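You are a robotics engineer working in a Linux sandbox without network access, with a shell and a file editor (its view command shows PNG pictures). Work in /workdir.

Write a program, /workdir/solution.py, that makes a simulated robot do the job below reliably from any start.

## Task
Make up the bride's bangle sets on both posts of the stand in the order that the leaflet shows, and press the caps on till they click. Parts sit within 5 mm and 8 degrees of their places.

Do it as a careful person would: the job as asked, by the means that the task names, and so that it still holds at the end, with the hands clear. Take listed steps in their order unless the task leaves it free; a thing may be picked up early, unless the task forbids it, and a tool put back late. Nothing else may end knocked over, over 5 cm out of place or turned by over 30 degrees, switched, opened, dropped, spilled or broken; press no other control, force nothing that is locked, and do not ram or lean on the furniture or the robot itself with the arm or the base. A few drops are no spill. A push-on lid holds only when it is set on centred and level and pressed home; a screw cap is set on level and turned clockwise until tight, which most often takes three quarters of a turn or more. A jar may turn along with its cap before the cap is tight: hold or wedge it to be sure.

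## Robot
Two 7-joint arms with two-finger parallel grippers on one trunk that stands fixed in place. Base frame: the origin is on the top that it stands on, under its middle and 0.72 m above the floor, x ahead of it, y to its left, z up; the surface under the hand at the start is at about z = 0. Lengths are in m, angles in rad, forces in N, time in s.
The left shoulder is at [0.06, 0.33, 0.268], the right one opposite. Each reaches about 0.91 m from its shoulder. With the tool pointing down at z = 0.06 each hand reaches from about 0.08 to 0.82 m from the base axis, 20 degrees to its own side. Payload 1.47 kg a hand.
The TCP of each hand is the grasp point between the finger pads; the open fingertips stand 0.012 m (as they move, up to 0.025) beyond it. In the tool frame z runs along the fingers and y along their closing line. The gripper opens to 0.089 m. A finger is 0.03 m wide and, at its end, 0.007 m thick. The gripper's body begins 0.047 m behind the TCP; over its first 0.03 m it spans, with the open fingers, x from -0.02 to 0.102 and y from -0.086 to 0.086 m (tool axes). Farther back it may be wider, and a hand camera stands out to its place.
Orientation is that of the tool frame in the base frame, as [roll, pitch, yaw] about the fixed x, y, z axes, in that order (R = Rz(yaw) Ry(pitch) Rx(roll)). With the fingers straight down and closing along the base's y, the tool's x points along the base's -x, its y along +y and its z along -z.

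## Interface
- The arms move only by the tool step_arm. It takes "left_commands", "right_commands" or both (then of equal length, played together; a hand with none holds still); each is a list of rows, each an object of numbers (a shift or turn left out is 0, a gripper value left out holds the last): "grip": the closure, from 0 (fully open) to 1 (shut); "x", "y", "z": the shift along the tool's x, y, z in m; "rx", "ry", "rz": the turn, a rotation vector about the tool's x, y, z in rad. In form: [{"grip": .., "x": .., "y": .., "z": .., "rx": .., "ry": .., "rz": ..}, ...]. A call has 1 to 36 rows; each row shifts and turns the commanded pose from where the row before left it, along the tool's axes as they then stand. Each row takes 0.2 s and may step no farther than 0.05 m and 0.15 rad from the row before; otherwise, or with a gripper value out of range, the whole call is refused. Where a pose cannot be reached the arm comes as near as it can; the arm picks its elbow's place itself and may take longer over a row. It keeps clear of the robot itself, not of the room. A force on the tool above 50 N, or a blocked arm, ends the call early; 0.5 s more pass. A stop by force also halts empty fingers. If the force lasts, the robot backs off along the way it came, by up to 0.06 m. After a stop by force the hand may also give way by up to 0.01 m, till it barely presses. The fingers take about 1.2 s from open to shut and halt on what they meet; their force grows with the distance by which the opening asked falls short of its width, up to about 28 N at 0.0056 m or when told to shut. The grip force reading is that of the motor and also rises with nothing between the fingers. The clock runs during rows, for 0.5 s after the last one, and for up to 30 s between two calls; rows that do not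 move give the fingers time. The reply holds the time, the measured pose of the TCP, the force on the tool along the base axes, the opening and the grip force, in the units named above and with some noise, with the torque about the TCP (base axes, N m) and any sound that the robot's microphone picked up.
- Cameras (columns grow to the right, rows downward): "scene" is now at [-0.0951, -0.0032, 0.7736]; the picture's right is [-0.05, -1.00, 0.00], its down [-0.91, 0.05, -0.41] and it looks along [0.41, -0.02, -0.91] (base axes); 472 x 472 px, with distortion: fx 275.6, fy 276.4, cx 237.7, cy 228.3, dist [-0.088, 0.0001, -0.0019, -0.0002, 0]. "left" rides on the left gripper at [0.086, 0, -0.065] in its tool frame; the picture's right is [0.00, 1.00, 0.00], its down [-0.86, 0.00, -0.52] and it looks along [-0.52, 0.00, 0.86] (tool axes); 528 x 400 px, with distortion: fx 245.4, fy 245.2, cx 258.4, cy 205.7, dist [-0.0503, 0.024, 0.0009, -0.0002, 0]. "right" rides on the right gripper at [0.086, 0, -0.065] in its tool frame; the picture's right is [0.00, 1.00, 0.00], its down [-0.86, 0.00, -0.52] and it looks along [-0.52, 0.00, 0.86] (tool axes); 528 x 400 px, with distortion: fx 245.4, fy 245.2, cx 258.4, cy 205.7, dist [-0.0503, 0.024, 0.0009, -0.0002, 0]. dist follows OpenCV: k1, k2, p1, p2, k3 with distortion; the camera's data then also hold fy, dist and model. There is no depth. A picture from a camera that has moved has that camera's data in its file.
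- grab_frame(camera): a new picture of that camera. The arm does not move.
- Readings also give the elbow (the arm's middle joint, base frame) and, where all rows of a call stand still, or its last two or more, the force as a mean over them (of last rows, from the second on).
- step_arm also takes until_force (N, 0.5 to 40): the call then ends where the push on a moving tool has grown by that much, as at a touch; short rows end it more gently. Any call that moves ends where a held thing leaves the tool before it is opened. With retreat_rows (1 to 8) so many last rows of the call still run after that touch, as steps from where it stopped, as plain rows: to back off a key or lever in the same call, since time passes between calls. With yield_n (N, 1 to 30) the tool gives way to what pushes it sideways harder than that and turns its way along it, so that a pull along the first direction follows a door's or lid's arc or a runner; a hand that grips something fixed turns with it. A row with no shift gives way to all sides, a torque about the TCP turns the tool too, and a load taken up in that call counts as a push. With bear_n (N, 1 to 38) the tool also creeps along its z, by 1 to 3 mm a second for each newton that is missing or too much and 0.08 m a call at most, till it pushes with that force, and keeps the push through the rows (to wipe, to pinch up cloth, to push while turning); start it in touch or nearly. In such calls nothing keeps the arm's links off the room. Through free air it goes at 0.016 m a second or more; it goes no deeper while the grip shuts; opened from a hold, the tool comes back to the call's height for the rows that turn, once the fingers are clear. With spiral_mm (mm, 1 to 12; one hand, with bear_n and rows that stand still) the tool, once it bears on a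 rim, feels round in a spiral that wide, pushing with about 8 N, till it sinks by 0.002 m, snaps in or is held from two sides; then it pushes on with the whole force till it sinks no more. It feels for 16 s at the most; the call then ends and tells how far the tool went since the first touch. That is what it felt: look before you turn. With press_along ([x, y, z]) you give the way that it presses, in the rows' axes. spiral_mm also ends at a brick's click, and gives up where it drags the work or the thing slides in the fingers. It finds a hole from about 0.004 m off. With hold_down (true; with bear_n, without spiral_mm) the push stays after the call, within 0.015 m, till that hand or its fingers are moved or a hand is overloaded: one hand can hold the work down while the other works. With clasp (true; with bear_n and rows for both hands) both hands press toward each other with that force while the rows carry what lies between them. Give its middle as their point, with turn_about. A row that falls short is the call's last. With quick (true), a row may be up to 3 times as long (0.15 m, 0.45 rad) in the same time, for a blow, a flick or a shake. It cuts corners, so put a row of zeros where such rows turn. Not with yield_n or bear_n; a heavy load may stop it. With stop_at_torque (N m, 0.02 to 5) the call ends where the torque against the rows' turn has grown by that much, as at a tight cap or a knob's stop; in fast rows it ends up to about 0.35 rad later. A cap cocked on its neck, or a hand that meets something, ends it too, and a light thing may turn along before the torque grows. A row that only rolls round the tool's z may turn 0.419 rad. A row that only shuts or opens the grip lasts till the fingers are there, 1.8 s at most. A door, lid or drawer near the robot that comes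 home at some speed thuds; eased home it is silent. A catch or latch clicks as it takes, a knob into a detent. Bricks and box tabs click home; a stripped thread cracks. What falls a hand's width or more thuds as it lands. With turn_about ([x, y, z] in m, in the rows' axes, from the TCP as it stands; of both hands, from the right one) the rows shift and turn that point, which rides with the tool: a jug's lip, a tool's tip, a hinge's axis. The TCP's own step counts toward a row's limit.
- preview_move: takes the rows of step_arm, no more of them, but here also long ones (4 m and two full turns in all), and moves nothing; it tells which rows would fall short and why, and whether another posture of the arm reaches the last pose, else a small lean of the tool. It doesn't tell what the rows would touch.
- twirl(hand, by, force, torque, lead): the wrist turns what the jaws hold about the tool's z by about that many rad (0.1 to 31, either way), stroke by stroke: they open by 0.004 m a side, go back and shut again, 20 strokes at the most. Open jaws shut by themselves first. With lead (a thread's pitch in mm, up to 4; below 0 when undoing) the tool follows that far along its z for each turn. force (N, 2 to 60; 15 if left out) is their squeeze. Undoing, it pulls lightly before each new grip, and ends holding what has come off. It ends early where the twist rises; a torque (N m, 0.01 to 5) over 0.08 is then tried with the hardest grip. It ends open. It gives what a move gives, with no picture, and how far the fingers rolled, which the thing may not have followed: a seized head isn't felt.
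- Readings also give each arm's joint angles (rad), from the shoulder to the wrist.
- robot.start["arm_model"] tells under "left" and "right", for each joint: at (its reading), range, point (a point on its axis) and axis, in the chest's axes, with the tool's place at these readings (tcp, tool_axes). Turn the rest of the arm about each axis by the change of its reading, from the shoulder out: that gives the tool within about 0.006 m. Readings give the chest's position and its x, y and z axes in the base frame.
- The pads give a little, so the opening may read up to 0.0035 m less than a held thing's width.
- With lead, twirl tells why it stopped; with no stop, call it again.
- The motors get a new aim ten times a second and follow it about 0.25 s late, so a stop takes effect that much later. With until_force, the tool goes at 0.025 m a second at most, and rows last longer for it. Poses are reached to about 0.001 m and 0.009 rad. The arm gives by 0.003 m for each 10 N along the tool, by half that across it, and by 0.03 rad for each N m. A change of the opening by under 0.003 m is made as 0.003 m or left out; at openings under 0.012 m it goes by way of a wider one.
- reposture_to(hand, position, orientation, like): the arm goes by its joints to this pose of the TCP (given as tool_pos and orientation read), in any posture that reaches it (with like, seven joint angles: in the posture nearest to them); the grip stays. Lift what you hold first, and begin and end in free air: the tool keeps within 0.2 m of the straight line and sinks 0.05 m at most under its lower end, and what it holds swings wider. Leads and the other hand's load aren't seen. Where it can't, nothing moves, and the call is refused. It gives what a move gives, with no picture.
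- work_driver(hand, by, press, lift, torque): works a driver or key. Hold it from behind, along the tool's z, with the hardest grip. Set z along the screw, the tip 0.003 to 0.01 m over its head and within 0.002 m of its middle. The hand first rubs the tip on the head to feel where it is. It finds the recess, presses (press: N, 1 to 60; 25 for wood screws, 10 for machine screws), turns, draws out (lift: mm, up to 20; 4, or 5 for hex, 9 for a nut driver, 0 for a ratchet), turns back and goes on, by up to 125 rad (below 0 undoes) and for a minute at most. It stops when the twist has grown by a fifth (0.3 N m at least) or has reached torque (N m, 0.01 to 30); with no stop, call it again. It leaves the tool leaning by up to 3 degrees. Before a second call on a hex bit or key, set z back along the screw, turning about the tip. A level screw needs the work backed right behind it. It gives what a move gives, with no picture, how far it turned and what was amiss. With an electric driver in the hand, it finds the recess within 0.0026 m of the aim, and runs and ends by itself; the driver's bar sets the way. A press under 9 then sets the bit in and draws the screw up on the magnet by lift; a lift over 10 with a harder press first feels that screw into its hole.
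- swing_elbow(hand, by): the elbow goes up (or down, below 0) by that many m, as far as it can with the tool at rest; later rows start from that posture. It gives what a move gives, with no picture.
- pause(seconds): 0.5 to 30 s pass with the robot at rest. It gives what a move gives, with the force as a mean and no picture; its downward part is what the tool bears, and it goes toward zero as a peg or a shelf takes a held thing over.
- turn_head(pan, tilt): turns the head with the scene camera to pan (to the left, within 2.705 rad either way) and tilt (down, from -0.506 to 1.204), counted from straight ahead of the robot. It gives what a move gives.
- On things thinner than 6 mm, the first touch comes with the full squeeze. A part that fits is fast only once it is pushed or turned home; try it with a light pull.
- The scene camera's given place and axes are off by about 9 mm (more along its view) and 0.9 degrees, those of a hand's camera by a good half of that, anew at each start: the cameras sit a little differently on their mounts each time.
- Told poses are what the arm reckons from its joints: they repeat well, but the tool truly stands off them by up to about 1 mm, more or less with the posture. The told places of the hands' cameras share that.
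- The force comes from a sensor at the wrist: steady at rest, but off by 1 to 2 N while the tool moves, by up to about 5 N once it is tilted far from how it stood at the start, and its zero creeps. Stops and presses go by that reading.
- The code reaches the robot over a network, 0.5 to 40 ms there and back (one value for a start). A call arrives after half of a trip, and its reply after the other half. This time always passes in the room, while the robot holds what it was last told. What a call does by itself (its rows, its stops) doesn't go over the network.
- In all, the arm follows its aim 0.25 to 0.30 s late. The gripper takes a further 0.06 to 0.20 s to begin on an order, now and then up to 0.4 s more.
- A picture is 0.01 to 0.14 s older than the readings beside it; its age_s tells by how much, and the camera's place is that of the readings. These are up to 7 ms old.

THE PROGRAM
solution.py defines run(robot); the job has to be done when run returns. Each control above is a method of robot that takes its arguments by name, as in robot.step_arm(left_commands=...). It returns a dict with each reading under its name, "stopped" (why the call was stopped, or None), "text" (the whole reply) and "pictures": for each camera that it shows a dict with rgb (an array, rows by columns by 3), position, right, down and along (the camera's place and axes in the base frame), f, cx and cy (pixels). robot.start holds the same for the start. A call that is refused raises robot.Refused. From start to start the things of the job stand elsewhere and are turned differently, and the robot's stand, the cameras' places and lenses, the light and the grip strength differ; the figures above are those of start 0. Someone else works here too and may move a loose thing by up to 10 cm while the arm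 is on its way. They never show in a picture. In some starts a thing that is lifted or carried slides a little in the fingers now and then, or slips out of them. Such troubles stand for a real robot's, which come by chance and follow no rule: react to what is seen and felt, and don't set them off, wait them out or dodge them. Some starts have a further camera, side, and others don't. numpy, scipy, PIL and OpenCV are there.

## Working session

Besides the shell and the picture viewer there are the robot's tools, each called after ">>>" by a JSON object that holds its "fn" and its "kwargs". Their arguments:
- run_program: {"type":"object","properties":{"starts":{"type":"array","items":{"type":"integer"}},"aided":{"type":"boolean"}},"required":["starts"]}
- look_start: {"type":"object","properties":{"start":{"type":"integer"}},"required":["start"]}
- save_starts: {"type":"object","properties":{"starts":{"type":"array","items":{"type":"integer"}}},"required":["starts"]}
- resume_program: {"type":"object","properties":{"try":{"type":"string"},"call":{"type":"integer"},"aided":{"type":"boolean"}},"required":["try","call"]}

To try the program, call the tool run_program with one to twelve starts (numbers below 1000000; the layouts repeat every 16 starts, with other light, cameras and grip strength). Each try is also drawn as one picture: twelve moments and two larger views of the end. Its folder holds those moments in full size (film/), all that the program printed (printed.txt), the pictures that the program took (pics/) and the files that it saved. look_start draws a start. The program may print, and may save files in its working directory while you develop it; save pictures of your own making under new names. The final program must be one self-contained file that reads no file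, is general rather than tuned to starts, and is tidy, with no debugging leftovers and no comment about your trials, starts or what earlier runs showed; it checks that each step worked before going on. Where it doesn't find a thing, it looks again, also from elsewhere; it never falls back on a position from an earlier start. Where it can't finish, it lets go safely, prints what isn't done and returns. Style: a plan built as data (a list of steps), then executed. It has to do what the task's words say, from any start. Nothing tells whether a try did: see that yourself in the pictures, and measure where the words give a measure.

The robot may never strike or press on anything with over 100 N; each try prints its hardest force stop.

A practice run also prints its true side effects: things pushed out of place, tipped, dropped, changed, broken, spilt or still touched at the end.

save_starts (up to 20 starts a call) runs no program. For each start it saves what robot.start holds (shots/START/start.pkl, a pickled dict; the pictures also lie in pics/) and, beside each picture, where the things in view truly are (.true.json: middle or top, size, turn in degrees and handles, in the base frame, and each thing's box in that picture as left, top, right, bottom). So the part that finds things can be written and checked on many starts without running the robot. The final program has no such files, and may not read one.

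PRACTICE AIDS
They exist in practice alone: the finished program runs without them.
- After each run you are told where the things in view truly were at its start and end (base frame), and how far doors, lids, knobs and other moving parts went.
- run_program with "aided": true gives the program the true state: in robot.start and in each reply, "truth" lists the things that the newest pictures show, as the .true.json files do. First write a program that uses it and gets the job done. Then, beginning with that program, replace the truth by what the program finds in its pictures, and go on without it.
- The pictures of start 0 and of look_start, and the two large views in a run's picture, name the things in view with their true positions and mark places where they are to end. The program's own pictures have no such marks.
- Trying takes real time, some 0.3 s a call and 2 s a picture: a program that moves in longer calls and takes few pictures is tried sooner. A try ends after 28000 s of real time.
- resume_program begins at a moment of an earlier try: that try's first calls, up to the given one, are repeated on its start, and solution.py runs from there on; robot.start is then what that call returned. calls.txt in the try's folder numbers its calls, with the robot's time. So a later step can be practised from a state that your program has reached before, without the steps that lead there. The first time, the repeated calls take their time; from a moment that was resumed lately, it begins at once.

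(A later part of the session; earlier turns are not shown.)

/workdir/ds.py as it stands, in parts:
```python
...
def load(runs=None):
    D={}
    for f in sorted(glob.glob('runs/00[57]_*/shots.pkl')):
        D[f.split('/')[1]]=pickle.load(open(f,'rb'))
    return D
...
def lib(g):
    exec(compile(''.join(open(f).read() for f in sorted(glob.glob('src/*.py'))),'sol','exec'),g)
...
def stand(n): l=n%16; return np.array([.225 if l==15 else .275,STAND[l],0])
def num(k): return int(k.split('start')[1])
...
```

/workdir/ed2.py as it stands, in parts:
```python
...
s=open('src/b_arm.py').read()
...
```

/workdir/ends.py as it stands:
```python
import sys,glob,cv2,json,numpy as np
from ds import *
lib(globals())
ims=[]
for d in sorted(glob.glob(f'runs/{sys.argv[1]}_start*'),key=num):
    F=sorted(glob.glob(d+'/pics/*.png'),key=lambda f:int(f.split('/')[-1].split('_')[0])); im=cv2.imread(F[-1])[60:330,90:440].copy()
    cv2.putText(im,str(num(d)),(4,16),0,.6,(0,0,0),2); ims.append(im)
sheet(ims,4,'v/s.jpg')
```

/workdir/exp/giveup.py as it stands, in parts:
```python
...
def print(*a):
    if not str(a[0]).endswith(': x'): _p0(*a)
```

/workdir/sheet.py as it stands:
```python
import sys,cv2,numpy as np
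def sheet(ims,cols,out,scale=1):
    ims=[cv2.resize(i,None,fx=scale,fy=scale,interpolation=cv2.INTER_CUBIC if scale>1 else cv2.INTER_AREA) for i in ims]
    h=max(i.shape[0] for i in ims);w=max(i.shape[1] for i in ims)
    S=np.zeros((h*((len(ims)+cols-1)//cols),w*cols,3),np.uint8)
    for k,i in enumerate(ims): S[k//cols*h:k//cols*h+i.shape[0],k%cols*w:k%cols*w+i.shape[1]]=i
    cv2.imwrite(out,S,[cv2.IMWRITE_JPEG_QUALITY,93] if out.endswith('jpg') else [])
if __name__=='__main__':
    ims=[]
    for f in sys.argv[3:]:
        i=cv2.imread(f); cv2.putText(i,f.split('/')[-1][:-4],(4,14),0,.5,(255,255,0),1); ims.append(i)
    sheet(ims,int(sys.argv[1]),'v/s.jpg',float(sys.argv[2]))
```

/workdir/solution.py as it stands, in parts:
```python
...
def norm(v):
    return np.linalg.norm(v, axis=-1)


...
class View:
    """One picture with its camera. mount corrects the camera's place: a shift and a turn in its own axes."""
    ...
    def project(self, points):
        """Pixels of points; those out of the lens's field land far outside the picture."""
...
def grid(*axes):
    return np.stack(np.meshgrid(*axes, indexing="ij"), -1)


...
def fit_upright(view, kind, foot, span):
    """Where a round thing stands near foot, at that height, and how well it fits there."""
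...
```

>>> {"fn": "run_program", "kwargs": {"starts": [112000,112002,112006,112009,112012,112013,113601,113603,113605,113608,113611,113614]}}

```text
start 112000: the program ran to its end; ended at 471 s after 350 calls; force stops 0; side effects: none; picture: runs/059_start112000/film.png
truly, at the start (base frame, m): kara bangle middle [0.043, 0.159, 0.008], turned 143.0 degrees; kara bangle middle [0.267, -0.313, 0.008], turned 85.0 degrees; lac bangle middle [0.539, -0.297, 0.006], turned 116.0 degrees; lac bangle middle [0.351, 0.209, 0.006], turned -177.0 degrees; lac bangle middle [0.426, -0.279, 0.006], turned -123.0 degrees; lac bangle middle [0.413, 0.088, 0.006], turned 87.0 degrees; pearl bangle middle [0.17, -0.204, 0.006], turned 115.0 degrees; pearl bangle middle [0.17, 0.173, 0.006], turned 134.0 degrees; lac bangle middle [0.339, 0.428, 0.006], turned 96.0 degrees; kara bangle middle [0.335, 0.313, 0.008], turned -166.0 degrees; kara bangle middle [0.397, -0.139, 0.008], turned 31.0 degrees; post cap middle [0.146, 0.017, 0.013], turned 140.0 degrees; post cap middle [0.374, -0.029, 0.013], turned 0.0 degrees; leaflet middle [0.58, 0.001, 0.133], turned -96.0 degrees; candle middle [0.445, 0.545, 0.039], turned 180.0 degrees; candle middle [0.385, 0.545, 0.039], turned 180.0 degrees
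truly, at the end (base frame, m): kara bangle middle [0.274, 0.044, 0.028], turned -24.0 degrees; kara bangle middle [0.275, -0.073, 0.092], turned 99.0 degrees; lac bangle middle [0.276, -0.074, 0.078], turned -153.0 degrees; lac bangle middle [0.275, -0.073, 0.042], turned 169.0 degrees; lac bangle middle [0.276, 0.043, 0.054], turned -107.0 degrees; lac bangle middle [0.275, -0.072, 0.054], turned 88.0 degrees; pearl bangle middle [0.275, -0.074, 0.066], turned 85.0 degrees; pearl bangle middle [0.275, 0.043, 0.066], turned 150.0 degrees; lac bangle middle [0.276, 0.043, 0.078], turned 151.0 degrees; lac bangle middle [0.275, 0.044, 0.042], turned 97.0 degrees; kara bangle middle [0.275, 0.043, 0.092], turned 150.0 degrees; kara bangle middle [0.275, -0.074, 0.028], turned 27.0 degrees; post cap middle [0.275, 0.043, 0.116], turned 112.0 degrees; post cap middle [0.275, -0.073, 0.116], turned 30.0 degrees; bridal bangle stand middle [0.275, -0.015, 0.057], turned -90.0 degrees; leaflet middle [0.58, 0.001, 0.133], turned -96.0 degrees
The leaflet shows, from the bottom up: gold, red, green, pearl, red, gold
Both bangle sets are made up.

start 112002: the program ran to its end; ended at 514 s after 391 calls; force stops 0; side effects: none; picture: runs/059_start112002/film.png
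truly, at the start (base frame, m): kara bangle middle [0.247, 0.255, 0.008], turned -152.0 degrees; kara bangle middle [0.405, -0.006, 0.008], turned -113.0 degrees; lac bangle middle [0.341, -0.373, 0.006], turned 68.0 degrees; lac bangle middle [0.137, -0.002, 0.006], turned 118.0 degrees; pearl bangle middle [0.14, -0.129, 0.006], turned 131.0 degrees; pearl bangle middle [0.429, 0.102, 0.006], turned 28.0 degrees; lac bangle middle [0.211, -0.324, 0.006], turned -64.0 degrees; lac bangle middle [0.049, 0.108, 0.006], turned -99.0 degrees; kara bangle middle [0.428, 0.206, 0.008], turned -156.0 degrees; kara bangle middle [0.331, -0.27, 0.008], turned 162.0 degrees; post cap middle [0.287, 0.152, 0.013], turned 170.0 degrees; post cap middle [0.414, -0.169, 0.013], turned 152.0 degrees; candle middle [0.445, 0.545, 0.039], turned -180.0 degrees; candle middle [0.385, 0.545, 0.039], turned -180.0 degrees; leaflet middle [0.612, -0.01, 0.133], turned -91.0 degrees; candle middle [0.445, 0.605, 0.039], turned -180.0 degrees
truly, at the end (base frame, m): kara bangle middle [0.275, 0.042, 0.028], turned -152.0 degrees; kara bangle middle [0.274, -0.073, 0.028], turned -115.0 degrees; lac bangle middle [0.275, 0.043, 0.078], turned 144.0 degrees; lac bangle middle [0.276, -0.073, 0.042], turned 135.0 degrees; lac bangle middle [0.275, -0.073, 0.054], turned 101.0 degrees; lac bangle middle [0.275, 0.043, 0.054], turned 103.0 degrees; pearl bangle middle [0.275, -0.072, 0.066], turned 116.0 degrees; pearl bangle middle [0.275, 0.043, 0.066], turned 28.0 degrees; lac bangle middle [0.275, -0.073, 0.078], turned -113.0 degrees; lac bangle middle [0.275, 0.044, 0.042], turned 34.0 degrees; kara bangle middle [0.275, 0.043, 0.092], turned 154.0 degrees; kara bangle middle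 [0.274, -0.074, 0.092], turned -154.0 degrees; post cap middle [0.275, -0.073, 0.116], turned 140.0 degrees; post cap middle [0.275, 0.043, 0.116], turned 138.0 degrees; bridal bangle stand middle [0.275, -0.015, 0.057], turned -90.0 degrees; leaflet middle [0.612, -0.01, 0.133], turned -91.0 degrees
The leaflet shows, from the bottom up: gold, red, green, pearl, red, gold
press a cap onto the right post: the fingers missed the cap part
press a cap onto the left post: stopped (right hand): the held thing left the tool; the commanded pose is now the measured one
press a cap onto the left post: the cap part has left the fingers
Both bangle sets are made up.

start 112006: the program ran to its end; ended at 441 s after 345 calls; force stops 0; side effects: none; picture: runs/059_start112006/film.png
truly, at the start (base frame, m): kara bangle middle [0.235, 0.268, 0.008], turned 20.0 degrees; kara bangle middle [0.243, -0.301, 0.008], turned -14.0 degrees; lac bangle middle [0.428, -0.396, 0.006], turned -5.0 degrees; lac bangle middle [0.236, 0.172, 0.006], turned 68.0 degrees; lac bangle middle [0.344, -0.549, 0.006], turned -98.0 degrees; lac bangle middle [0.37, 0.212, 0.006], turned 156.0 degrees; pearl bangle middle [0.28, -0.398, 0.006], turned 48.0 degrees; pearl bangle middle [0.454, 0.092, 0.006], turned 93.0 degrees; lac bangle middle [0.095, -0.436, 0.006], turned 36.0 degrees; lac bangle middle [0.272, 0.057, 0.006], turned 51.0 degrees; kara bangle middle [0.127, 0.084, 0.008], turned 41.0 degrees; kara bangle middle [0.144, -0.138, 0.008], turned 57.0 degrees; post cap middle [0.418, -0.183, 0.013], turned 115.0 degrees; post cap middle [0.445, -0.282, 0.013], turned 64.0 degrees; bridal bangle stand middle [0.275, -0.115, 0.057], turned -90.0 degrees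; leaflet middle [0.62, -0.148, 0.133], turned -90.0 degrees
truly, at the end (base frame, m): kara bangle middle [0.276, -0.057, 0.092], turned 30.0 degrees; kara bangle middle [0.275, -0.173, 0.028], turned 43.0 degrees; lac bangle middle [0.276, -0.173, 0.078], turned 10.0 degrees; lac bangle middle [0.275, -0.058, 0.042], turned 37.0 degrees; lac bangle middle [0.274, -0.173, 0.054], turned -18.0 degrees; lac bangle middle [0.275, -0.057, 0.054], turned 141.0 degrees; pearl bangle middle [0.275, -0.173, 0.066], turned 79.0 degrees; pearl bangle middle [0.276, -0.058, 0.066], turned 108.0 degrees; lac bangle middle [0.276, -0.057, 0.078], turned 140.0 degrees; lac bangle middle [0.274, -0.174, 0.042], turned -10.0 degrees; kara bangle middle [0.276, -0.173, 0.092], turned -32.0 degrees; kara bangle middle [0.275, -0.058, 0.028], turned 31.0 degrees; post cap middle [0.275, -0.173, 0.116], turned 100.0 degrees; post cap middle [0.275, -0.057, 0.116], turned 138.0 degrees; bridal bangle stand middle [0.275, -0.115, 0.057], turned -90.0 degrees; leaflet middle [0.62, -0.148, 0.133], turned -90.0 degrees
The leaflet shows, from the bottom up: gold, red, green, pearl, red, gold
Both bangle sets are made up.

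start 112009: the program ran to its end; ended at 413 s after 316 calls; force stops 0; side effects: none; picture: runs/059_start112009/film.png
truly, at the start (base frame, m): kara bangle middle [0.229, -0.317, 0.008], turned -50.0 degrees; kara bangle middle [0.171, -0.577, 0.008], turned 97.0 degrees; lac bangle middle [0.109, -0.846, 0.006], turned 32.0 degrees; lac bangle middle [0.34, -0.113, 0.006], turned 24.0 degrees; lac bangle middle [0.251, -0.677, 0.006], turned 168.0 degrees; lac bangle middle [0.106, -0.225, 0.006], turned 48.0 degrees; pearl bangle middle [0.06, -0.629, 0.006], turned 133.0 degrees; pearl bangle middle [0.355, -0.212, 0.006], turned 159.0 degrees; lac bangle middle [0.264, -0.956, 0.006], turned 166.0 degrees; lac bangle middle [0.141, -0.069, 0.006], turned 96.0 degrees; kara bangle middle [0.385, -0.402, 0.008], turned -80.0 degrees; kara bangle middle [0.41, -0.644, 0.008], turned -56.0 degrees; post cap middle [0.156, -0.457, 0.013], turned -42.0 degrees; post cap middle [0.342, -0.773, 0.013], turned 101.0 degrees; candle middle [0.445, 0.045, 0.039], turned -180.0 degrees; candle middle [0.385, 0.045, 0.039], turned -180.0 degrees
truly, at the end (base frame, m): kara bangle middle [0.275, -0.456, 0.092], turned -94.0 degrees; kara bangle middle [0.276, -0.572, 0.028], turned -172.0 degrees; lac bangle middle [0.275, -0.573, 0.042], turned 46.0 degrees; lac bangle middle [0.276, -0.458, 0.042], turned -50.0 degrees; lac bangle middle [0.275, -0.573, 0.054], turned -163.0 degrees; lac bangle middle [0.275, -0.457, 0.054], turned 2.0 degrees; pearl bangle middle [0.276, -0.573, 0.066], turned -167.0 degrees; pearl bangle middle [0.275, -0.456, 0.066], turned 144.0 degrees; lac bangle middle [0.276, -0.572, 0.078], turned 180.0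 degrees; lac bangle middle [0.276, -0.457, 0.078], turned 82.0 degrees; kara bangle middle [0.275, -0.457, 0.028], turned -108.0 degrees; kara bangle middle [0.275, -0.572, 0.092], turned -56.0 degrees; post cap middle [0.275, -0.573, 0.116], turned 169.0 degrees; post cap middle [0.275, -0.457, 0.116], turned 176.0 degrees; bridal bangle stand middle [0.275, -0.515, 0.057], turned -90.0 degrees; leaflet middle [0.614, -0.578, 0.133], turned -93.0 degrees
The leaflet shows, from the bottom up: gold, red, green, pearl, red, gold
Both bangle sets are made up.

start 112012: the program ran to its end; ended at 451 s after 339 calls; force stops 0; side effects: none; picture: runs/059_start112012/film.png
truly, at the start (base frame, m): kara bangle middle [0.018, 0.196, 0.008], turned 144.0 degrees; kara bangle middle [0.252, -0.282, 0.008], turned -158.0 degrees; lac bangle middle [0.385, -0.274, 0.006], turned -156.0 degrees; lac bangle middle [0.401, -0.127, 0.006], turned 146.0 degrees; lac bangle middle [0.427, -0.395, 0.006], turned 174.0 degrees; lac bangle middle [0.367, 0.24, 0.006], turned 142.0 degrees; pearl bangle middle [0.11, 0.003, 0.006], turned 31.0 degrees; lac bangle middle [0.161, 0.093, 0.006], turned 89.0 degrees; kara bangle middle [0.254, 0.162, 0.008], turned -91.0 degrees; kara bangle middle [0.223, -0.393, 0.008], turned -108.0 degrees; post cap middle [0.395, 0.144, 0.013], turned 12.0 degrees; post cap middle [0.405, -0.532, 0.013], turned 3.0 degrees; leaflet middle [0.6, -0.122, 0.133], turned -90.0 degrees; bridal bangle stand middle [0.275, -0.115, 0.057], turned -90.0 degrees; candle middle [0.385, 0.445, 0.039], turned 180.0 degrees; candle middle [0.445, 0.445, 0.039], turned 180.0 degrees
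truly, at the end (base frame, m): kara bangle middle [0.276, -0.058, 0.092], turned -141.0 degrees; kara bangle middle [0.276, -0.173, 0.028], turned -130.0 degrees; lac bangle middle [0.275, -0.174, 0.078], turned -142.0 degrees; lac bangle middle [0.276, -0.173, 0.042], turned 144.0 degrees; lac bangle middle [0.276, -0.173, 0.054], turned -156.0 degrees; lac bangle middle [0.275, -0.057, 0.054], turned 127.0 degrees; pearl bangle middle [0.276, -0.058, 0.066], turned 54.0 degrees; pearl bangle middle [0.275, -0.173, 0.066], turned 32.0 degrees; lac bangle middle [0.275, -0.058, 0.078], turned -74.0 degrees; lac bangle middle [0.275, -0.057, 0.042], turned 60.0 degrees; kara bangle middle [0.275, -0.057, 0.028], turned -118.0 degrees; kara bangle middle [0.275, -0.174, 0.092], turned -64.0 degrees; post cap middle [0.275, -0.173, 0.116], turned 27.0 degrees; post cap middle [0.275, -0.057, 0.116], turned 78.0 degrees; bridal bangle stand middle [0.275, -0.115, 0.057], turned -90.0 degrees; leaflet middle [0.6, -0.122, 0.133], turned -90.0 degrees
The leaflet shows, from the bottom up: gold, red, green, pearl, red, gold
Both bangle sets are made up.

start 112013: the program ran to its end; ended at 495 s after 367 calls; force stops 0; side effects: none; picture: runs/059_start112013/film.png
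truly, at the start (base frame, m): kara bangle middle [0.12, -0.07, 0.008], turned -62.0 degrees; kara bangle middle [0.242, -0.262, 0.008], turned 124.0 degrees; lac bangle middle [0.444, -0.163, 0.006], turned -20.0 degrees; lac bangle middle [0.438, 0.256, 0.006], turned -107.0 degrees; lac bangle middle [0.456, -0.272, 0.006], turned -41.0 degrees; lac bangle middle [0.25, 0.155, 0.006], turned 53.0 degrees; pearl bangle middle [0.25, -0.419, 0.006], turned 6.0 degrees; pearl bangle middle [0.138, 0.154, 0.006], turned -161.0 degrees; lac bangle middle [0.317, 0.294, 0.006], turned -75.0 degrees; kara bangle middle [0.202, 0.325, 0.008], turned 145.0 degrees; kara bangle middle [0.404, -0.04, 0.008], turned -150.0 degrees; post cap middle [0.121, 0.035, 0.013], turned -127.0 degrees; post cap middle [0.535, -0.379, 0.013], turned 17.0 degrees; bridal bangle stand middle [0.275, -0.015, 0.057], turned -90.0 degrees; leaflet middle [0.626, 0.021, 0.133], turned -89.0 degrees
truly, at the end (base frame, m): kara bangle middle [0.274, 0.044, 0.028], turned -45.0 degrees; kara bangle middle [0.274, -0.073, 0.092], turned 139.0 degrees; lac bangle middle [0.276, -0.073, 0.042], turned -36.0 degrees; lac bangle middle [0.275, -0.073, 0.078], turned -121.0 degrees; lac bangle middle [0.275, 0.042, 0.054], turned 2.0 degrees; lac bangle middle [0.275, -0.073, 0.054], turned -36.0 degrees; pearl bangle middle [0.274, 0.043, 0.066], turned 36.0 degrees; pearl bangle middle [0.275, -0.073, 0.066], turned -162.0 degrees; lac bangle middle [0.274, 0.042, 0.078], turned 14.0 degrees; lac bangle middle [0.275, 0.043, 0.042], turned -89.0 degrees; kara bangle middle [0.275, 0.043, 0.092], turned 176.0 degrees; kara bangle middle [0.276, -0.072, 0.028], turned 165.0 degrees; post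 cap middle [0.275, -0.073, 0.116], turned -126.0 degrees; post cap middle [0.275, 0.043, 0.116], turned 114.0 degrees; bridal bangle stand middle [0.275, -0.015, 0.057], turned -90.0 degrees; leaflet middle [0.626, 0.021, 0.133], turned -89.0 degrees
The leaflet shows, from the bottom up: gold, red, green, pearl, red, gold
press a cap onto the left post: the fingers missed the cap part
Both bangle sets are made up.

start 113601: the program ran to its end; ended at 450 s after 343 calls; force stops 0; side effects: none; picture: runs/059_start113601/film.png
truly, at the start (base frame, m): kara bangle middle [0.171, 0.175, 0.008], turned 142.0 degrees; kara bangle middle [0.247, -0.182, 0.008], turned -58.0 degrees; lac bangle middle [0.521, -0.232, 0.006], turned 7.0 degrees; lac bangle middle [0.311, 0.293, 0.006], turned 108.0 degrees; lac bangle middle [0.413, -0.076, 0.006], turned 118.0 degrees; lac bangle middle [0.334, 0.452, 0.006], turned -20.0 degrees; pearl bangle middle [0.316, -0.386, 0.006], turned 167.0 degrees; pearl bangle middle [0.423, 0.153, 0.006], turned 168.0 degrees; lac bangle middle [0.214, -0.33, 0.006], turned -32.0 degrees; lac bangle middle [0.005, 0.216, 0.006], turned -90.0 degrees; kara bangle middle [0.409, 0.304, 0.008], turned -78.0 degrees; kara bangle middle [0.102, -0.076, 0.008], turned 47.0 degrees; post cap middle [0.416, 0.024, 0.013], turned 107.0 degrees; post cap middle [0.367, -0.181, 0.013], turned 150.0 degrees; bridal bangle stand middle [0.275, -0.015, 0.057], turned -90.0 degrees; candle middle [0.385, 0.545, 0.039], turned -180.0 degrees
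truly, at the end (base frame, m): kara bangle middle [0.274, 0.043, 0.028], turned 153.0 degrees; kara bangle middle [0.275, -0.072, 0.028], turned -26.0 degrees; lac bangle middle [0.274, -0.073, 0.078], turned 97.0 degrees; lac bangle middle [0.276, 0.043, 0.042], turned 78.0 degrees; lac bangle middle [0.274, -0.073, 0.054], turned 105.0 degrees; lac bangle middle [0.275, 0.043, 0.054], turned -49.0 degrees; pearl bangle middle [0.275, 0.042, 0.066], turned -133.0 degrees; pearl bangle middle [0.275, -0.073, 0.066], turned -177.0 degrees; lac bangle middle [0.275, -0.074, 0.042], turned -59.0 degrees; lac bangle middle [0.274, 0.043, 0.078], turned 0.0 degrees; kara bangle middle [0.276, 0.044, 0.092], turned -151.0 degrees; kara bangle middle [0.274, -0.073, 0.092], turned 61.0 degrees; post cap middle [0.275, 0.043, 0.116], turned 77.0 degrees; post cap middle [0.275, -0.073, 0.116], turned 166.0 degrees; bridal bangle stand middle [0.275, -0.015, 0.057], turned -90.0 degrees; leaflet middle [0.6, 0.073, 0.133], turned -85.0 degrees
The leaflet shows, from the bottom up: gold, red, green, pearl, red, gold
Both bangle sets are made up.

start 113603: the program ran to its end; ended at 486 s after 359 calls; force stops 0; side effects: none; picture: runs/059_start113603/film.png
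truly, at the start (base frame, m): kara bangle middle [0.015, 0.181, 0.008], turned -51.0 degrees; kara bangle middle [0.22, -0.391, 0.008], turned 7.0 degrees; lac bangle middle [0.434, -0.215, 0.006], turned 95.0 degrees; lac bangle middle [0.443, 0.337, 0.006], turned 86.0 degrees; lac bangle middle [0.331, -0.382, 0.006], turned -89.0 degrees; lac bangle middle [0.218, 0.291, 0.006], turned -111.0 degrees; pearl bangle middle [0.11, -0.202, 0.006], turned -5.0 degrees; pearl bangle middle [0.404, 0.104, 0.006], turned 176.0 degrees; lac bangle middle [0.314, -0.185, 0.006], turned -121.0 degrees; lac bangle middle [0.232, 0.172, 0.006], turned 26.0 degrees; kara bangle middle [0.553, 0.261, 0.008], turned -45.0 degrees; kara bangle middle [0.212, -0.194, 0.008], turned 2.0 degrees; post cap middle [0.342, 0.21, 0.013], turned 90.0 degrees; post cap middle [0.135, 0.031, 0.013], turned -118.0 degrees; leaflet middle [0.616, -0.029, 0.133], turned -90.0 degrees; candle middle [0.385, 0.545, 0.039], turned 180.0 degrees
truly, at the end (base frame, m): kara bangle middle [0.275, 0.044, 0.028], turned 36.0 degrees; kara bangle middle [0.276, -0.073, 0.092], turned 82.0 degrees; lac bangle middle [0.275, -0.073, 0.078], turned 110.0 degrees; lac bangle middle [0.275, 0.043, 0.078], turned 41.0 degrees; lac bangle middle [0.275, -0.074, 0.054], turned -29.0 degrees; lac bangle middle [0.274, 0.043, 0.054], turned -67.0 degrees; pearl bangle middle [0.274, -0.073, 0.066], turned -80.0 degrees; pearl bangle middle [0.275, 0.043, 0.066], turned 176.0 degrees; lac bangle middle [0.275, -0.073, 0.042], turned -45.0 degrees; lac bangle middle [0.274, 0.043, 0.042], turned 25.0 degrees; kara bangle middle [0.275, 0.043, 0.092], turned -150.0 degrees; kara bangle middle [0.274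, -0.073, 0.028], turned 41.0 degrees; post cap middle [0.275, 0.043, 0.116], turned 30.0 degrees; post cap middle [0.275, -0.073, 0.116], turned -119.0 degrees; bridal bangle stand middle [0.275, -0.015, 0.057], turned -90.0 degrees; candle middle [0.385, 0.605, 0.039], turned 180.0 degrees
The leaflet shows, from the bottom up: gold, red, green, pearl, red, gold
press a cap onto the left post: the fingers missed the cap part
Both bangle sets are made up.

start 113605: the program ran to its end; ended at 446 s after 347 calls; force stops 0; side effects: none; picture: runs/059_start113605/film.png
truly, at the start (base frame, m): kara bangle middle [0.1, 0.097, 0.008], turned 82.0 degrees; kara bangle middle [0.453, -0.093, 0.008], turned 118.0 degrees; lac bangle middle [0.298, -0.414, 0.006], turned -165.0 degrees; lac bangle middle [0.33, 0.209, 0.006], turned -52.0 degrees; lac bangle middle [0.453, -0.37, 0.006], turned 102.0 degrees; lac bangle middle [0.449, 0.202, 0.006], turned -21.0 degrees; pearl bangle middle [0.298, -0.303, 0.006], turned 165.0 degrees; pearl bangle middle [0.361, 0.069, 0.006], turned 39.0 degrees; lac bangle middle [0.176, -0.194, 0.006], turned -3.0 degrees; lac bangle middle [0.171, 0.265, 0.006], turned -155.0 degrees; kara bangle middle [0.223, 0.068, 0.008], turned -17.0 degrees; kara bangle middle [0.255, -0.571, 0.008], turned -80.0 degrees; post cap middle [0.109, -0.092, 0.013], turned 179.0 degrees; post cap middle [0.187, -0.422, 0.013], turned -127.0 degrees; bridal bangle stand middle [0.275, -0.115, 0.057], turned -90.0 degrees; leaflet middle [0.613, -0.111, 0.133], turned -90.0 degrees
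truly, at the end (base frame, m): kara bangle middle [0.274, -0.173, 0.092], turned 8.0 degrees; kara bangle middle [0.276, -0.174, 0.028], turned 76.0 degrees; lac bangle middle [0.276, -0.173, 0.078], turned -89.0 degrees; lac bangle middle [0.274, -0.058, 0.042], turned -82.0 degrees; lac bangle middle [0.275, -0.173, 0.054], turned 147.0 degrees; lac bangle middle [0.274, -0.057, 0.054], turned -33.0 degrees; pearl bangle middle [0.275, -0.173, 0.066], turned 165.0 degrees; pearl bangle middle [0.275, -0.057, 0.066], turned 25.0 degrees; lac bangle middle [0.275, -0.173, 0.042], turned 74.0 degrees; lac bangle middle [0.275, -0.058, 0.078], turned -111.0 degrees; kara bangle middle [0.275, -0.058, 0.028], turned -77.0 degrees; kara bangle middle [0.275, -0.057, 0.092], turned 9.0 degrees; post cap middle [0.275, -0.173, 0.116], turned 179.0 degrees; post cap middle [0.275, -0.057, 0.116], turned -52.0 degrees; bridal bangle stand middle [0.275, -0.115, 0.057], turned -90.0 degrees; leaflet middle [0.613, -0.111, 0.133], turned -90.0 degrees
The leaflet shows, from the bottom up: gold, red, green, pearl, red, gold
Both bangle sets are made up.

start 113608: the program ran to its end; ended at 455 s after 343 calls; force stops 0; side effects: none; picture: runs/059_start113608/film.png
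truly, at the start (base frame, m): kara bangle middle [0.246, 0.222, 0.008], turned 40.0 degrees; kara bangle middle [0.205, -0.602, 0.008], turned -18.0 degrees; lac bangle middle [0.404, -0.155, 0.006], turned 63.0 degrees; lac bangle middle [0.169, 0.075, 0.006], turned -91.0 degrees; lac bangle middle [0.259, -0.332, 0.006], turned 125.0 degrees; lac bangle middle [0.37, 0.345, 0.006], turned -35.0 degrees; pearl bangle middle [0.443, -0.525, 0.006], turned -67.0 degrees; pearl bangle middle [0.381, 0.02, 0.006], turned -178.0 degrees; lac bangle middle [0.259, -0.47, 0.006], turned -100.0 degrees; lac bangle middle [0.268, 0.322, 0.006], turned 162.0 degrees; kara bangle middle [0.095, -0.078, 0.008], turned -14.0 degrees; kara bangle middle [0.473, -0.425, 0.008], turned 135.0 degrees; post cap middle [0.367, 0.117, 0.013], turned -162.0 degrees; post cap middle [0.397, -0.255, 0.013], turned 41.0 degrees; bridal bangle stand middle [0.275, -0.115, 0.057], turned -90.0 degrees; leaflet middle [0.609, -0.114, 0.133], turned -96.0 degrees
truly, at the end (base frame, m): kara bangle middle [0.276, -0.058, 0.028], turned 8.0 degrees; kara bangle middle [0.276, -0.057, 0.092], turned -19.0 degrees; lac bangle middle [0.275, -0.171, 0.042], turned 35.0 degrees; lac bangle middle [0.276, -0.058, 0.042], turned -119.0 degrees; lac bangle middle [0.274, -0.173, 0.054], turned 139.0 degrees; lac bangle middle [0.274, -0.057, 0.054], turned -19.0 degrees; pearl bangle middle [0.275, -0.057, 0.066], turned 0.0 degrees; pearl bangle middle [0.275, -0.174, 0.066], turned 165.0 degrees; lac bangle middle [0.275, -0.172, 0.078], turned -28.0 degrees; lac bangle middle [0.275, -0.058, 0.078], turned -124.0 degrees; kara bangle middle [0.275, -0.174, 0.028], turned -16.0 degrees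; kara bangle middle [0.274, -0.174, 0.092], turned 164.0 degrees; post cap middle [0.275, -0.057, 0.116], turned 169.0 degrees; post cap middle [0.275, -0.173, 0.116], turned 86.0 degrees; bridal bangle stand middle [0.275, -0.115, 0.057], turned -90.0 degrees; leaflet middle [0.609, -0.114, 0.133], turned -96.0 degrees
The leaflet shows, from the bottom up: gold, red, green, pearl, red, gold
Both bangle sets are made up.

start 113611: the program ran to its end; ended at 490 s after 361 calls; force stops 0; side effects: none; picture: runs/059_start113611/film.png
truly, at the start (base frame, m): kara bangle middle [0.076, 0.159, 0.008], turned 95.0 degrees; kara bangle middle [0.55, -0.195, 0.008], turned 126.0 degrees; lac bangle middle [0.164, -0.033, 0.006], turned 27.0 degrees; lac bangle middle [0.425, 0.482, 0.006], turned -176.0 degrees; lac bangle middle [0.233, -0.352, 0.006], turned 31.0 degrees; lac bangle middle [0.204, 0.267, 0.006], turned 141.0 degrees; pearl bangle middle [0.018, -0.105, 0.006], turned -30.0 degrees; pearl bangle middle [0.392, 0.091, 0.006], turned -115.0 degrees; lac bangle middle [0.321, -0.212, 0.006], turned -85.0 degrees; kara bangle middle [0.397, 0.381, 0.008], turned -23.0 degrees; kara bangle middle [0.172, 0.085, 0.008], turned -103.0 degrees; post cap middle [0.411, 0.215, 0.013], turned 86.0 degrees; post cap middle [0.309, -0.088, 0.013], turned -82.0 degrees; candle middle [0.385, 0.645, 0.039], turned 180.0 degrees; candle middle [0.445, 0.645, 0.039], turned 180.0 degrees; candle ferrule middle [0.29, 0.64, 0.017], turned 180.0 degrees
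truly, at the end (base frame, m): kara bangle middle [0.275, 0.142, 0.028], turned 156.0 degrees; kara bangle middle [0.275, 0.027, 0.092], turned -159.0 degrees; lac bangle middle [0.275, 0.027, 0.042], turned 30.0 degrees; lac bangle middle [0.276, 0.027, 0.078], turned 124.0 degrees; lac bangle middle [0.275, 0.143, 0.054], turned 16.0 degrees; lac bangle middle [0.275, 0.026, 0.054], turned 156.0 degrees; pearl bangle middle [0.275, 0.144, 0.066], turned -165.0 degrees; pearl bangle middle [0.276, 0.027, 0.066], turned -130.0 degrees; lac bangle middle [0.276, 0.143, 0.042], turned -55.0 degrees; lac bangle middle [0.276, 0.142, 0.078], turned -46.0 degrees; kara bangle middle [0.275, 0.143, 0.092], turned -54.0 degrees; kara bangle middle [0.276, 0.027, 0.028], turned -60.0 degrees; post cap middle [0.275, 0.143, 0.116], turned 40.0 degrees; post cap middle [0.275, 0.027, 0.116], turned -82.0 degrees; bridal bangle stand middle [0.275, 0.085, 0.057], turned -90.0 degrees; leaflet middle [0.616, 0.131, 0.133], turned -93.0 degrees
The leaflet shows, from the bottom up: gold, red, green, pearl, red, gold
thread bangle 3 onto the left post: no clear route for the left arm
Both bangle sets are made up.

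start 113614: the program ran to its end; ended at 469 s after 357 calls; force stops 0; side effects: none; picture: runs/059_start113614/film.png
truly, at the start (base frame, m): kara bangle middle [0.094, 0.499, 0.008], turned -178.0 degrees; kara bangle middle [0.231, -0.283, 0.008], turned -28.0 degrees; lac bangle middle [0.471, -0.182, 0.006], turned -161.0 degrees; lac bangle middle [0.148, 0.203, 0.006], turned 111.0 degrees; lac bangle middle [0.425, -0.303, 0.006], turned 173.0 degrees; lac bangle middle [0.388, 0.364, 0.006], turned -175.0 degrees; pearl bangle middle [0.131, 0.114, 0.006], turned 179.0 degrees; pearl bangle middle [0.184, 0.345, 0.006], turned -170.0 degrees; lac bangle middle [0.418, -0.017, 0.006], turned 139.0 degrees; lac bangle middle [0.226, 0.44, 0.006], turned -94.0 degrees; kara bangle middle [0.402, 0.181, 0.008], turned -111.0 degrees; kara bangle middle [0.12, -0.105, 0.008], turned -84.0 degrees; post cap middle [0.1, 0.005, 0.013], turned -29.0 degrees; post cap middle [0.216, -0.144, 0.013], turned 62.0 degrees; candle middle [0.385, 0.645, 0.039], turned 180.0 degrees; candle middle [0.445, 0.645, 0.039], turned 180.0 degrees
truly, at the end (base frame, m): kara bangle middle [0.275, 0.143, 0.092], turned 123.0 degrees; kara bangle middle [0.274, 0.027, 0.092], turned -43.0 degrees; lac bangle middle [0.275, 0.027, 0.078], turned -85.0 degrees; lac bangle middle [0.275, 0.143, 0.042], turned 156.0 degrees; lac bangle middle [0.276, 0.143, 0.054], turned -128.0 degrees; lac bangle middle [0.275, 0.026, 0.054], turned 125.0 degrees; pearl bangle middle [0.275, 0.027, 0.066], turned -141.0 degrees; pearl bangle middle [0.276, 0.143, 0.066], turned -140.0 degrees; lac bangle middle [0.275, 0.026, 0.042], turned 167.0 degrees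; lac bangle middle [0.275, 0.143, 0.078], turned -171.0 degrees; kara bangle middle [0.274, 0.027, 0.028], turned -99.0 degrees; kara bangle middle [0.275, 0.143, 0.028], turned -67.0 degrees; post cap middle [0.275, 0.027, 0.116], turned 0.0 degrees; post cap middle [0.275, 0.143, 0.116], turned 62.0 degrees; bridal bangle stand middle [0.275, 0.085, 0.057], turned -90.0 degrees; leaflet middle [0.614, 0.1, 0.133], turned -85.0 degrees
The leaflet shows, from the bottom up: gold, red, green, pearl, red, gold
press a cap onto the right post: the part has to be taken anew
Both bangle sets are made up.
```

```bash
cd /workdir && cp solution.py final_059.py && mkdir -p src_059 && cp src/* src_059/ && python3 ends.py 059 && cp v/s.jpg v/ends.jpg && cat > t_last.py <<'E'
import cv2,glob,sys,numpy as np
from sheet import sheet
ims=[]
for st,n in (('112002',15),('112013',10),('113603',10),('113614',10)):
    F=sorted(glob.glob(f'runs/059_start{st}/pics/*.png'),key=lambda f:int(f.split('/')[-1].split('_')[0]))[-n:]
    for f in F:
        im=cv2.resize(cv2.imread(f),(317,240),interpolation=cv2.INTER_AREA)
        cv2.putText(im,st+' '+f.split('/')[-1][:-4],(4,16),0,.5,(0,0,0),2); ims.append(im)
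sheet(ims[:25],5,'v/s.jpg'); sheet(ims[25:],5,'v/s2.jpg')
E
python3 t_last.py
```

```text
(no output)
```

View /workdir/v/ends.jpg

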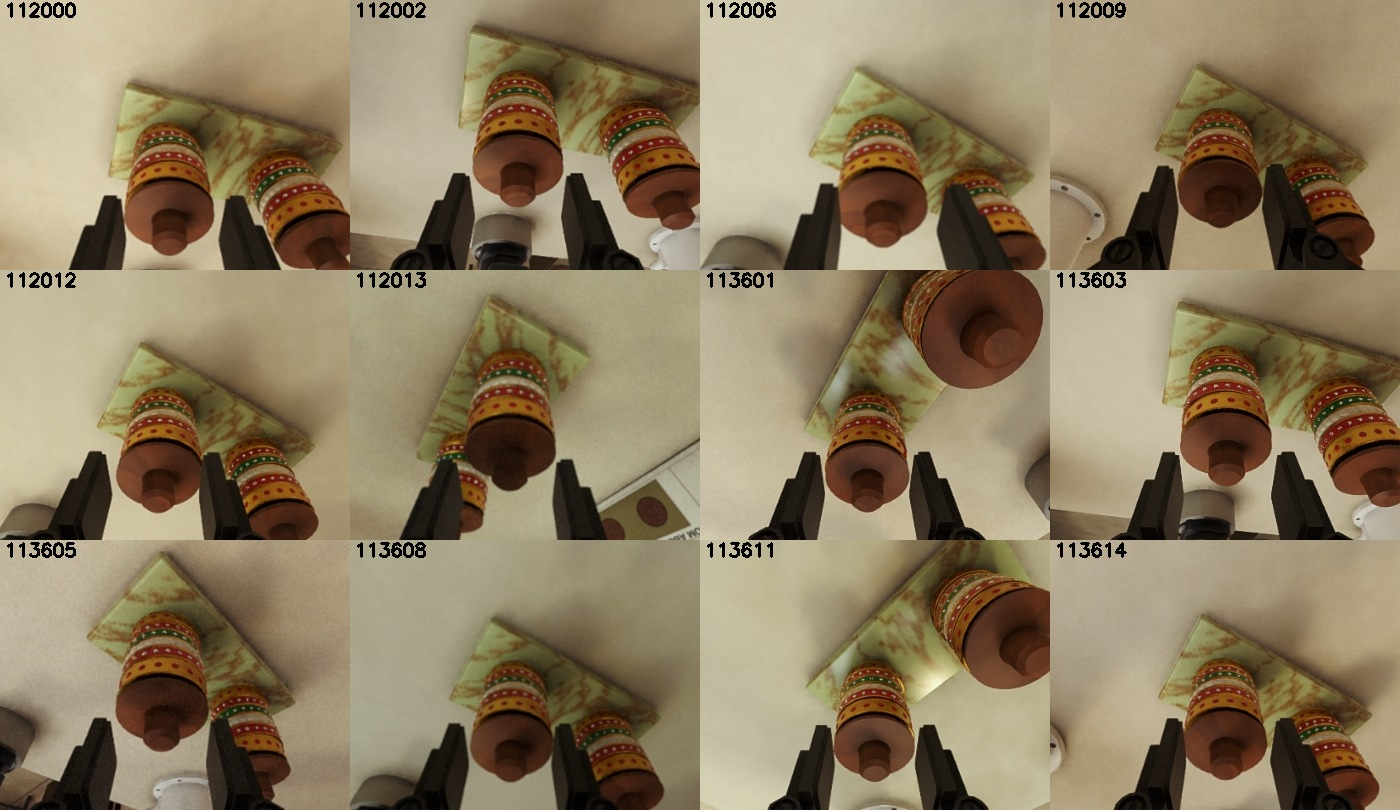

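View /workdir/v/s.jpg

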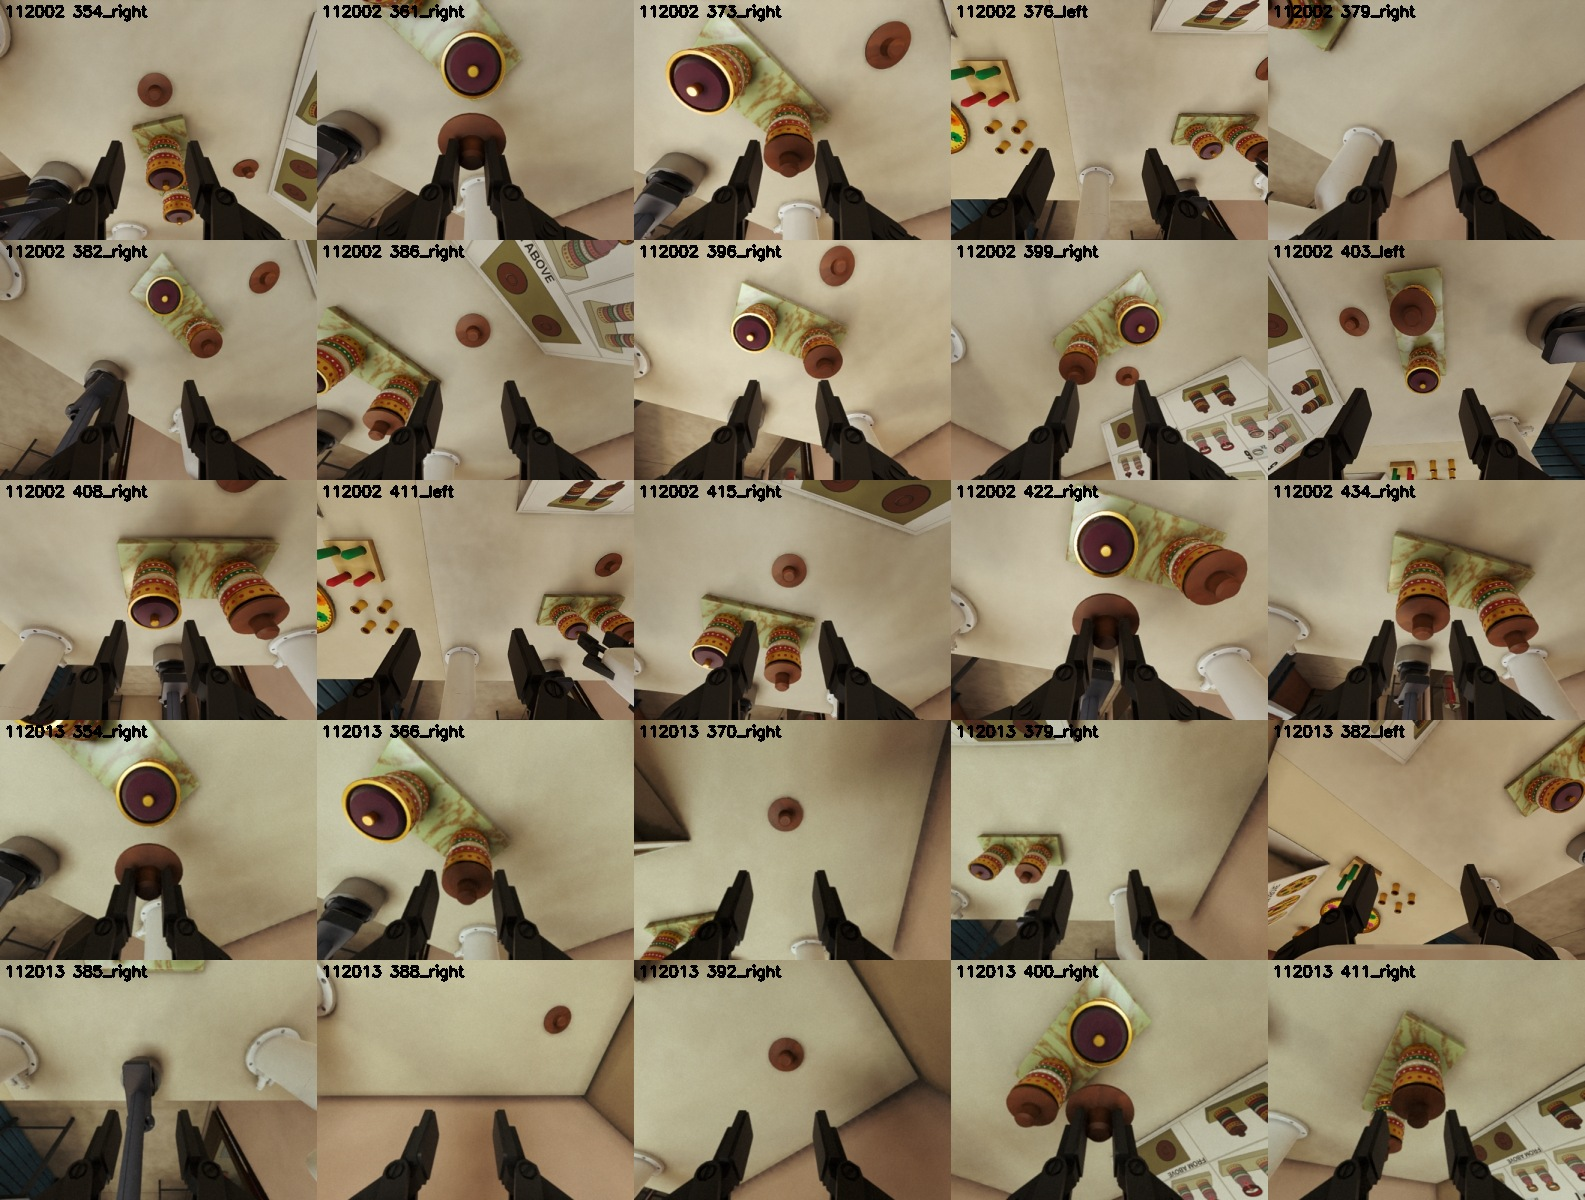

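View /workdir/v/s2.jpg

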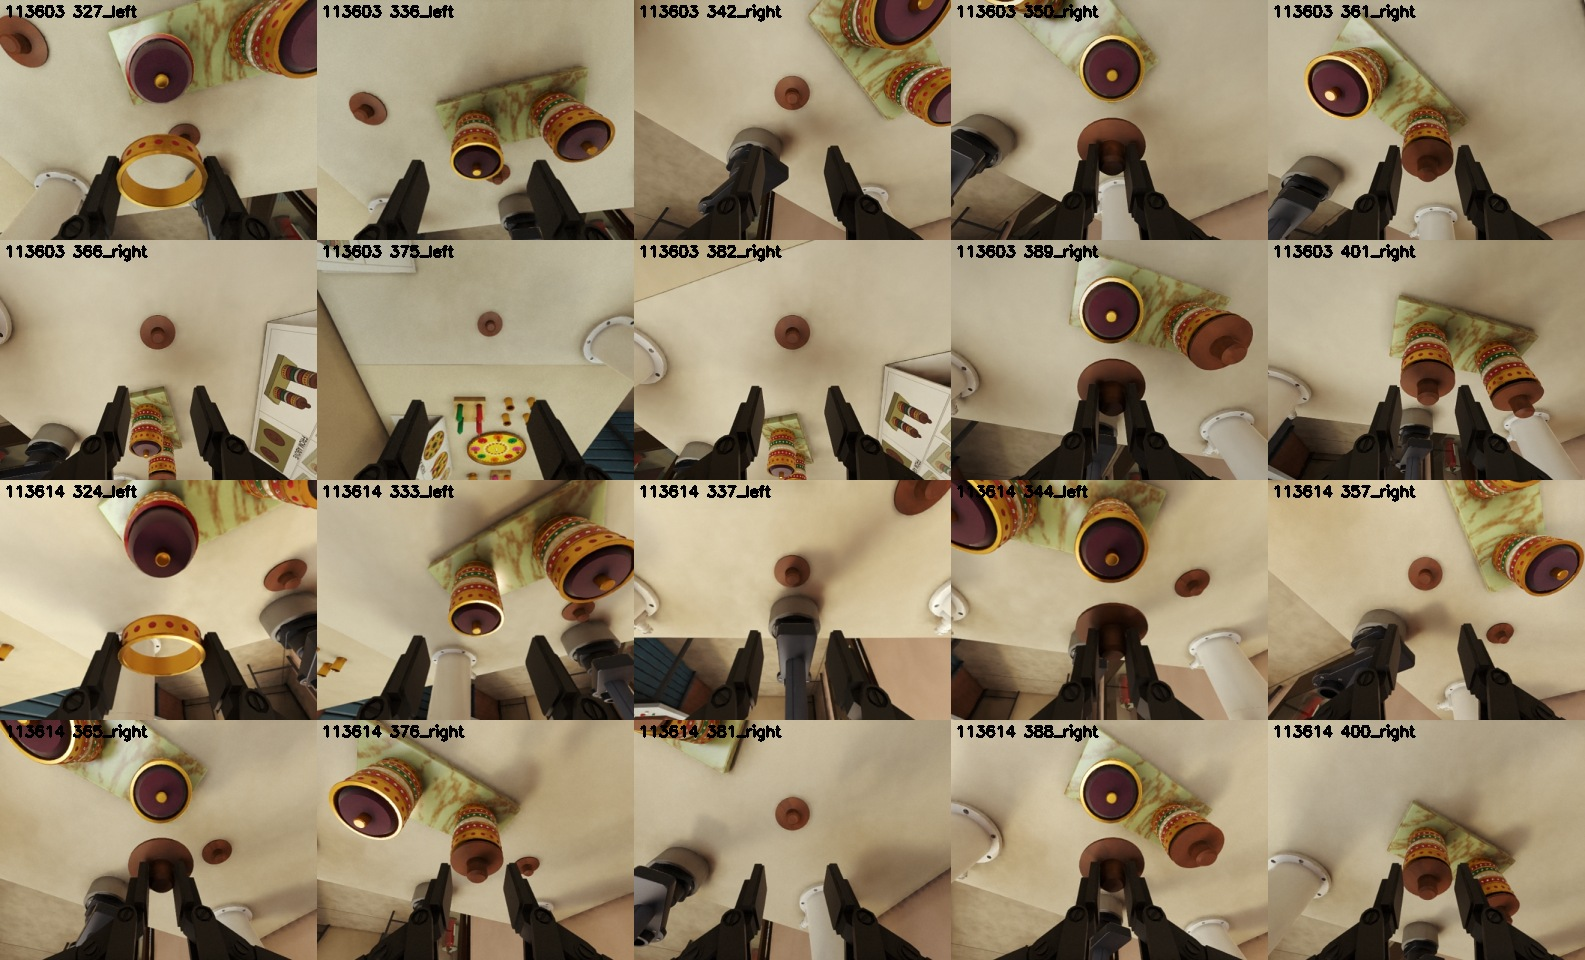

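```bash
cd /workdir && md5sum solution.py final_059.py runs/059_start112000/solution.py && grep -nE "open\(|truth|pickle|imwrite|np\.save" solution.py; cat > t_caps.py <<'E'
import glob,json,cv2,numpy as np
from ds import *
lib(globals())
def files(d): return sorted(glob.glob(d+'/pics/*.png'),key=lambda f:int(f.split('/')[-1].split('_')[0]))
def view(f):
    p=json.load(open(f[:-4]+'.json')); p['rgb']=np.ascontiguousarray(cv2.imread(f)[:,:,::-1]); return View(p)
def centre_cap(f):
    v=view(f); G=grid(np.arange(-.1,.75,.004),np.arange(-.8,.8,.004),0.0).reshape(-1,3)
    G=G[norm((G-v.eye)[:,:2])<.2]
    g=G[norm(v.project(G)-(258,152)).argmin()]
    return fit_upright(v,'cap',g,0.012)
np.set_printoptions(precision=3)
for st,n in (('112002',20),('112013',10),('113603',8)):
    for f in files(f'runs/059_start{st}')[-n:]:
        try: foot,m=centre_cap(f)
        except Exception: continue
        if m>0.6: print(st,f.split('/')[-1],foot[:2],round(m,2))
ims=[]
for d in sorted(glob.glob('runs/059_start*'),key=num):
    post=stand(num(d))+(0,-.058,0.06); best=None
    for f in files(d)[-22:]:
        v=view(f); px=v.project(post[None])[0]
        if abs(px[0]-258)<25 and 120<px[1]<260 and abs(norm((v.eye-post)[:2])-.125)<.012: best=f
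    im=cv2.imread(best)[90:330,150:370].copy(); cv2.putText(im,str(num(d)),(4,16),0,.6,(0,0,0),2); ims.append(im)
sheet(ims,6,'v/s.jpg')
E
python3 t_caps.py
```

```text
3307ae7e2daccabe01f51851c0dae72d  solution.py
3307ae7e2daccabe01f51851c0dae72d  final_059.py
3307ae7e2daccabe01f51851c0dae72d  runs/059_start112000/solution.py
112002 344_right.png [ 0.422 -0.169] 0.67
112002 354_right.png [0.289 0.159] 0.66
112002 386_right.png [ 0.454 -0.088] 0.69
112002 415_right.png [ 0.415 -0.046] 0.69
112013 370_right.png [ 0.536 -0.373] 0.64
112013 392_right.png [ 0.593 -0.401] 0.64
113603 342_right.png [0.14 0.03] 0.71
113603 366_right.png [0.347 0.211] 0.7
113603 382_right.png [0.369 0.292] 0.68
```

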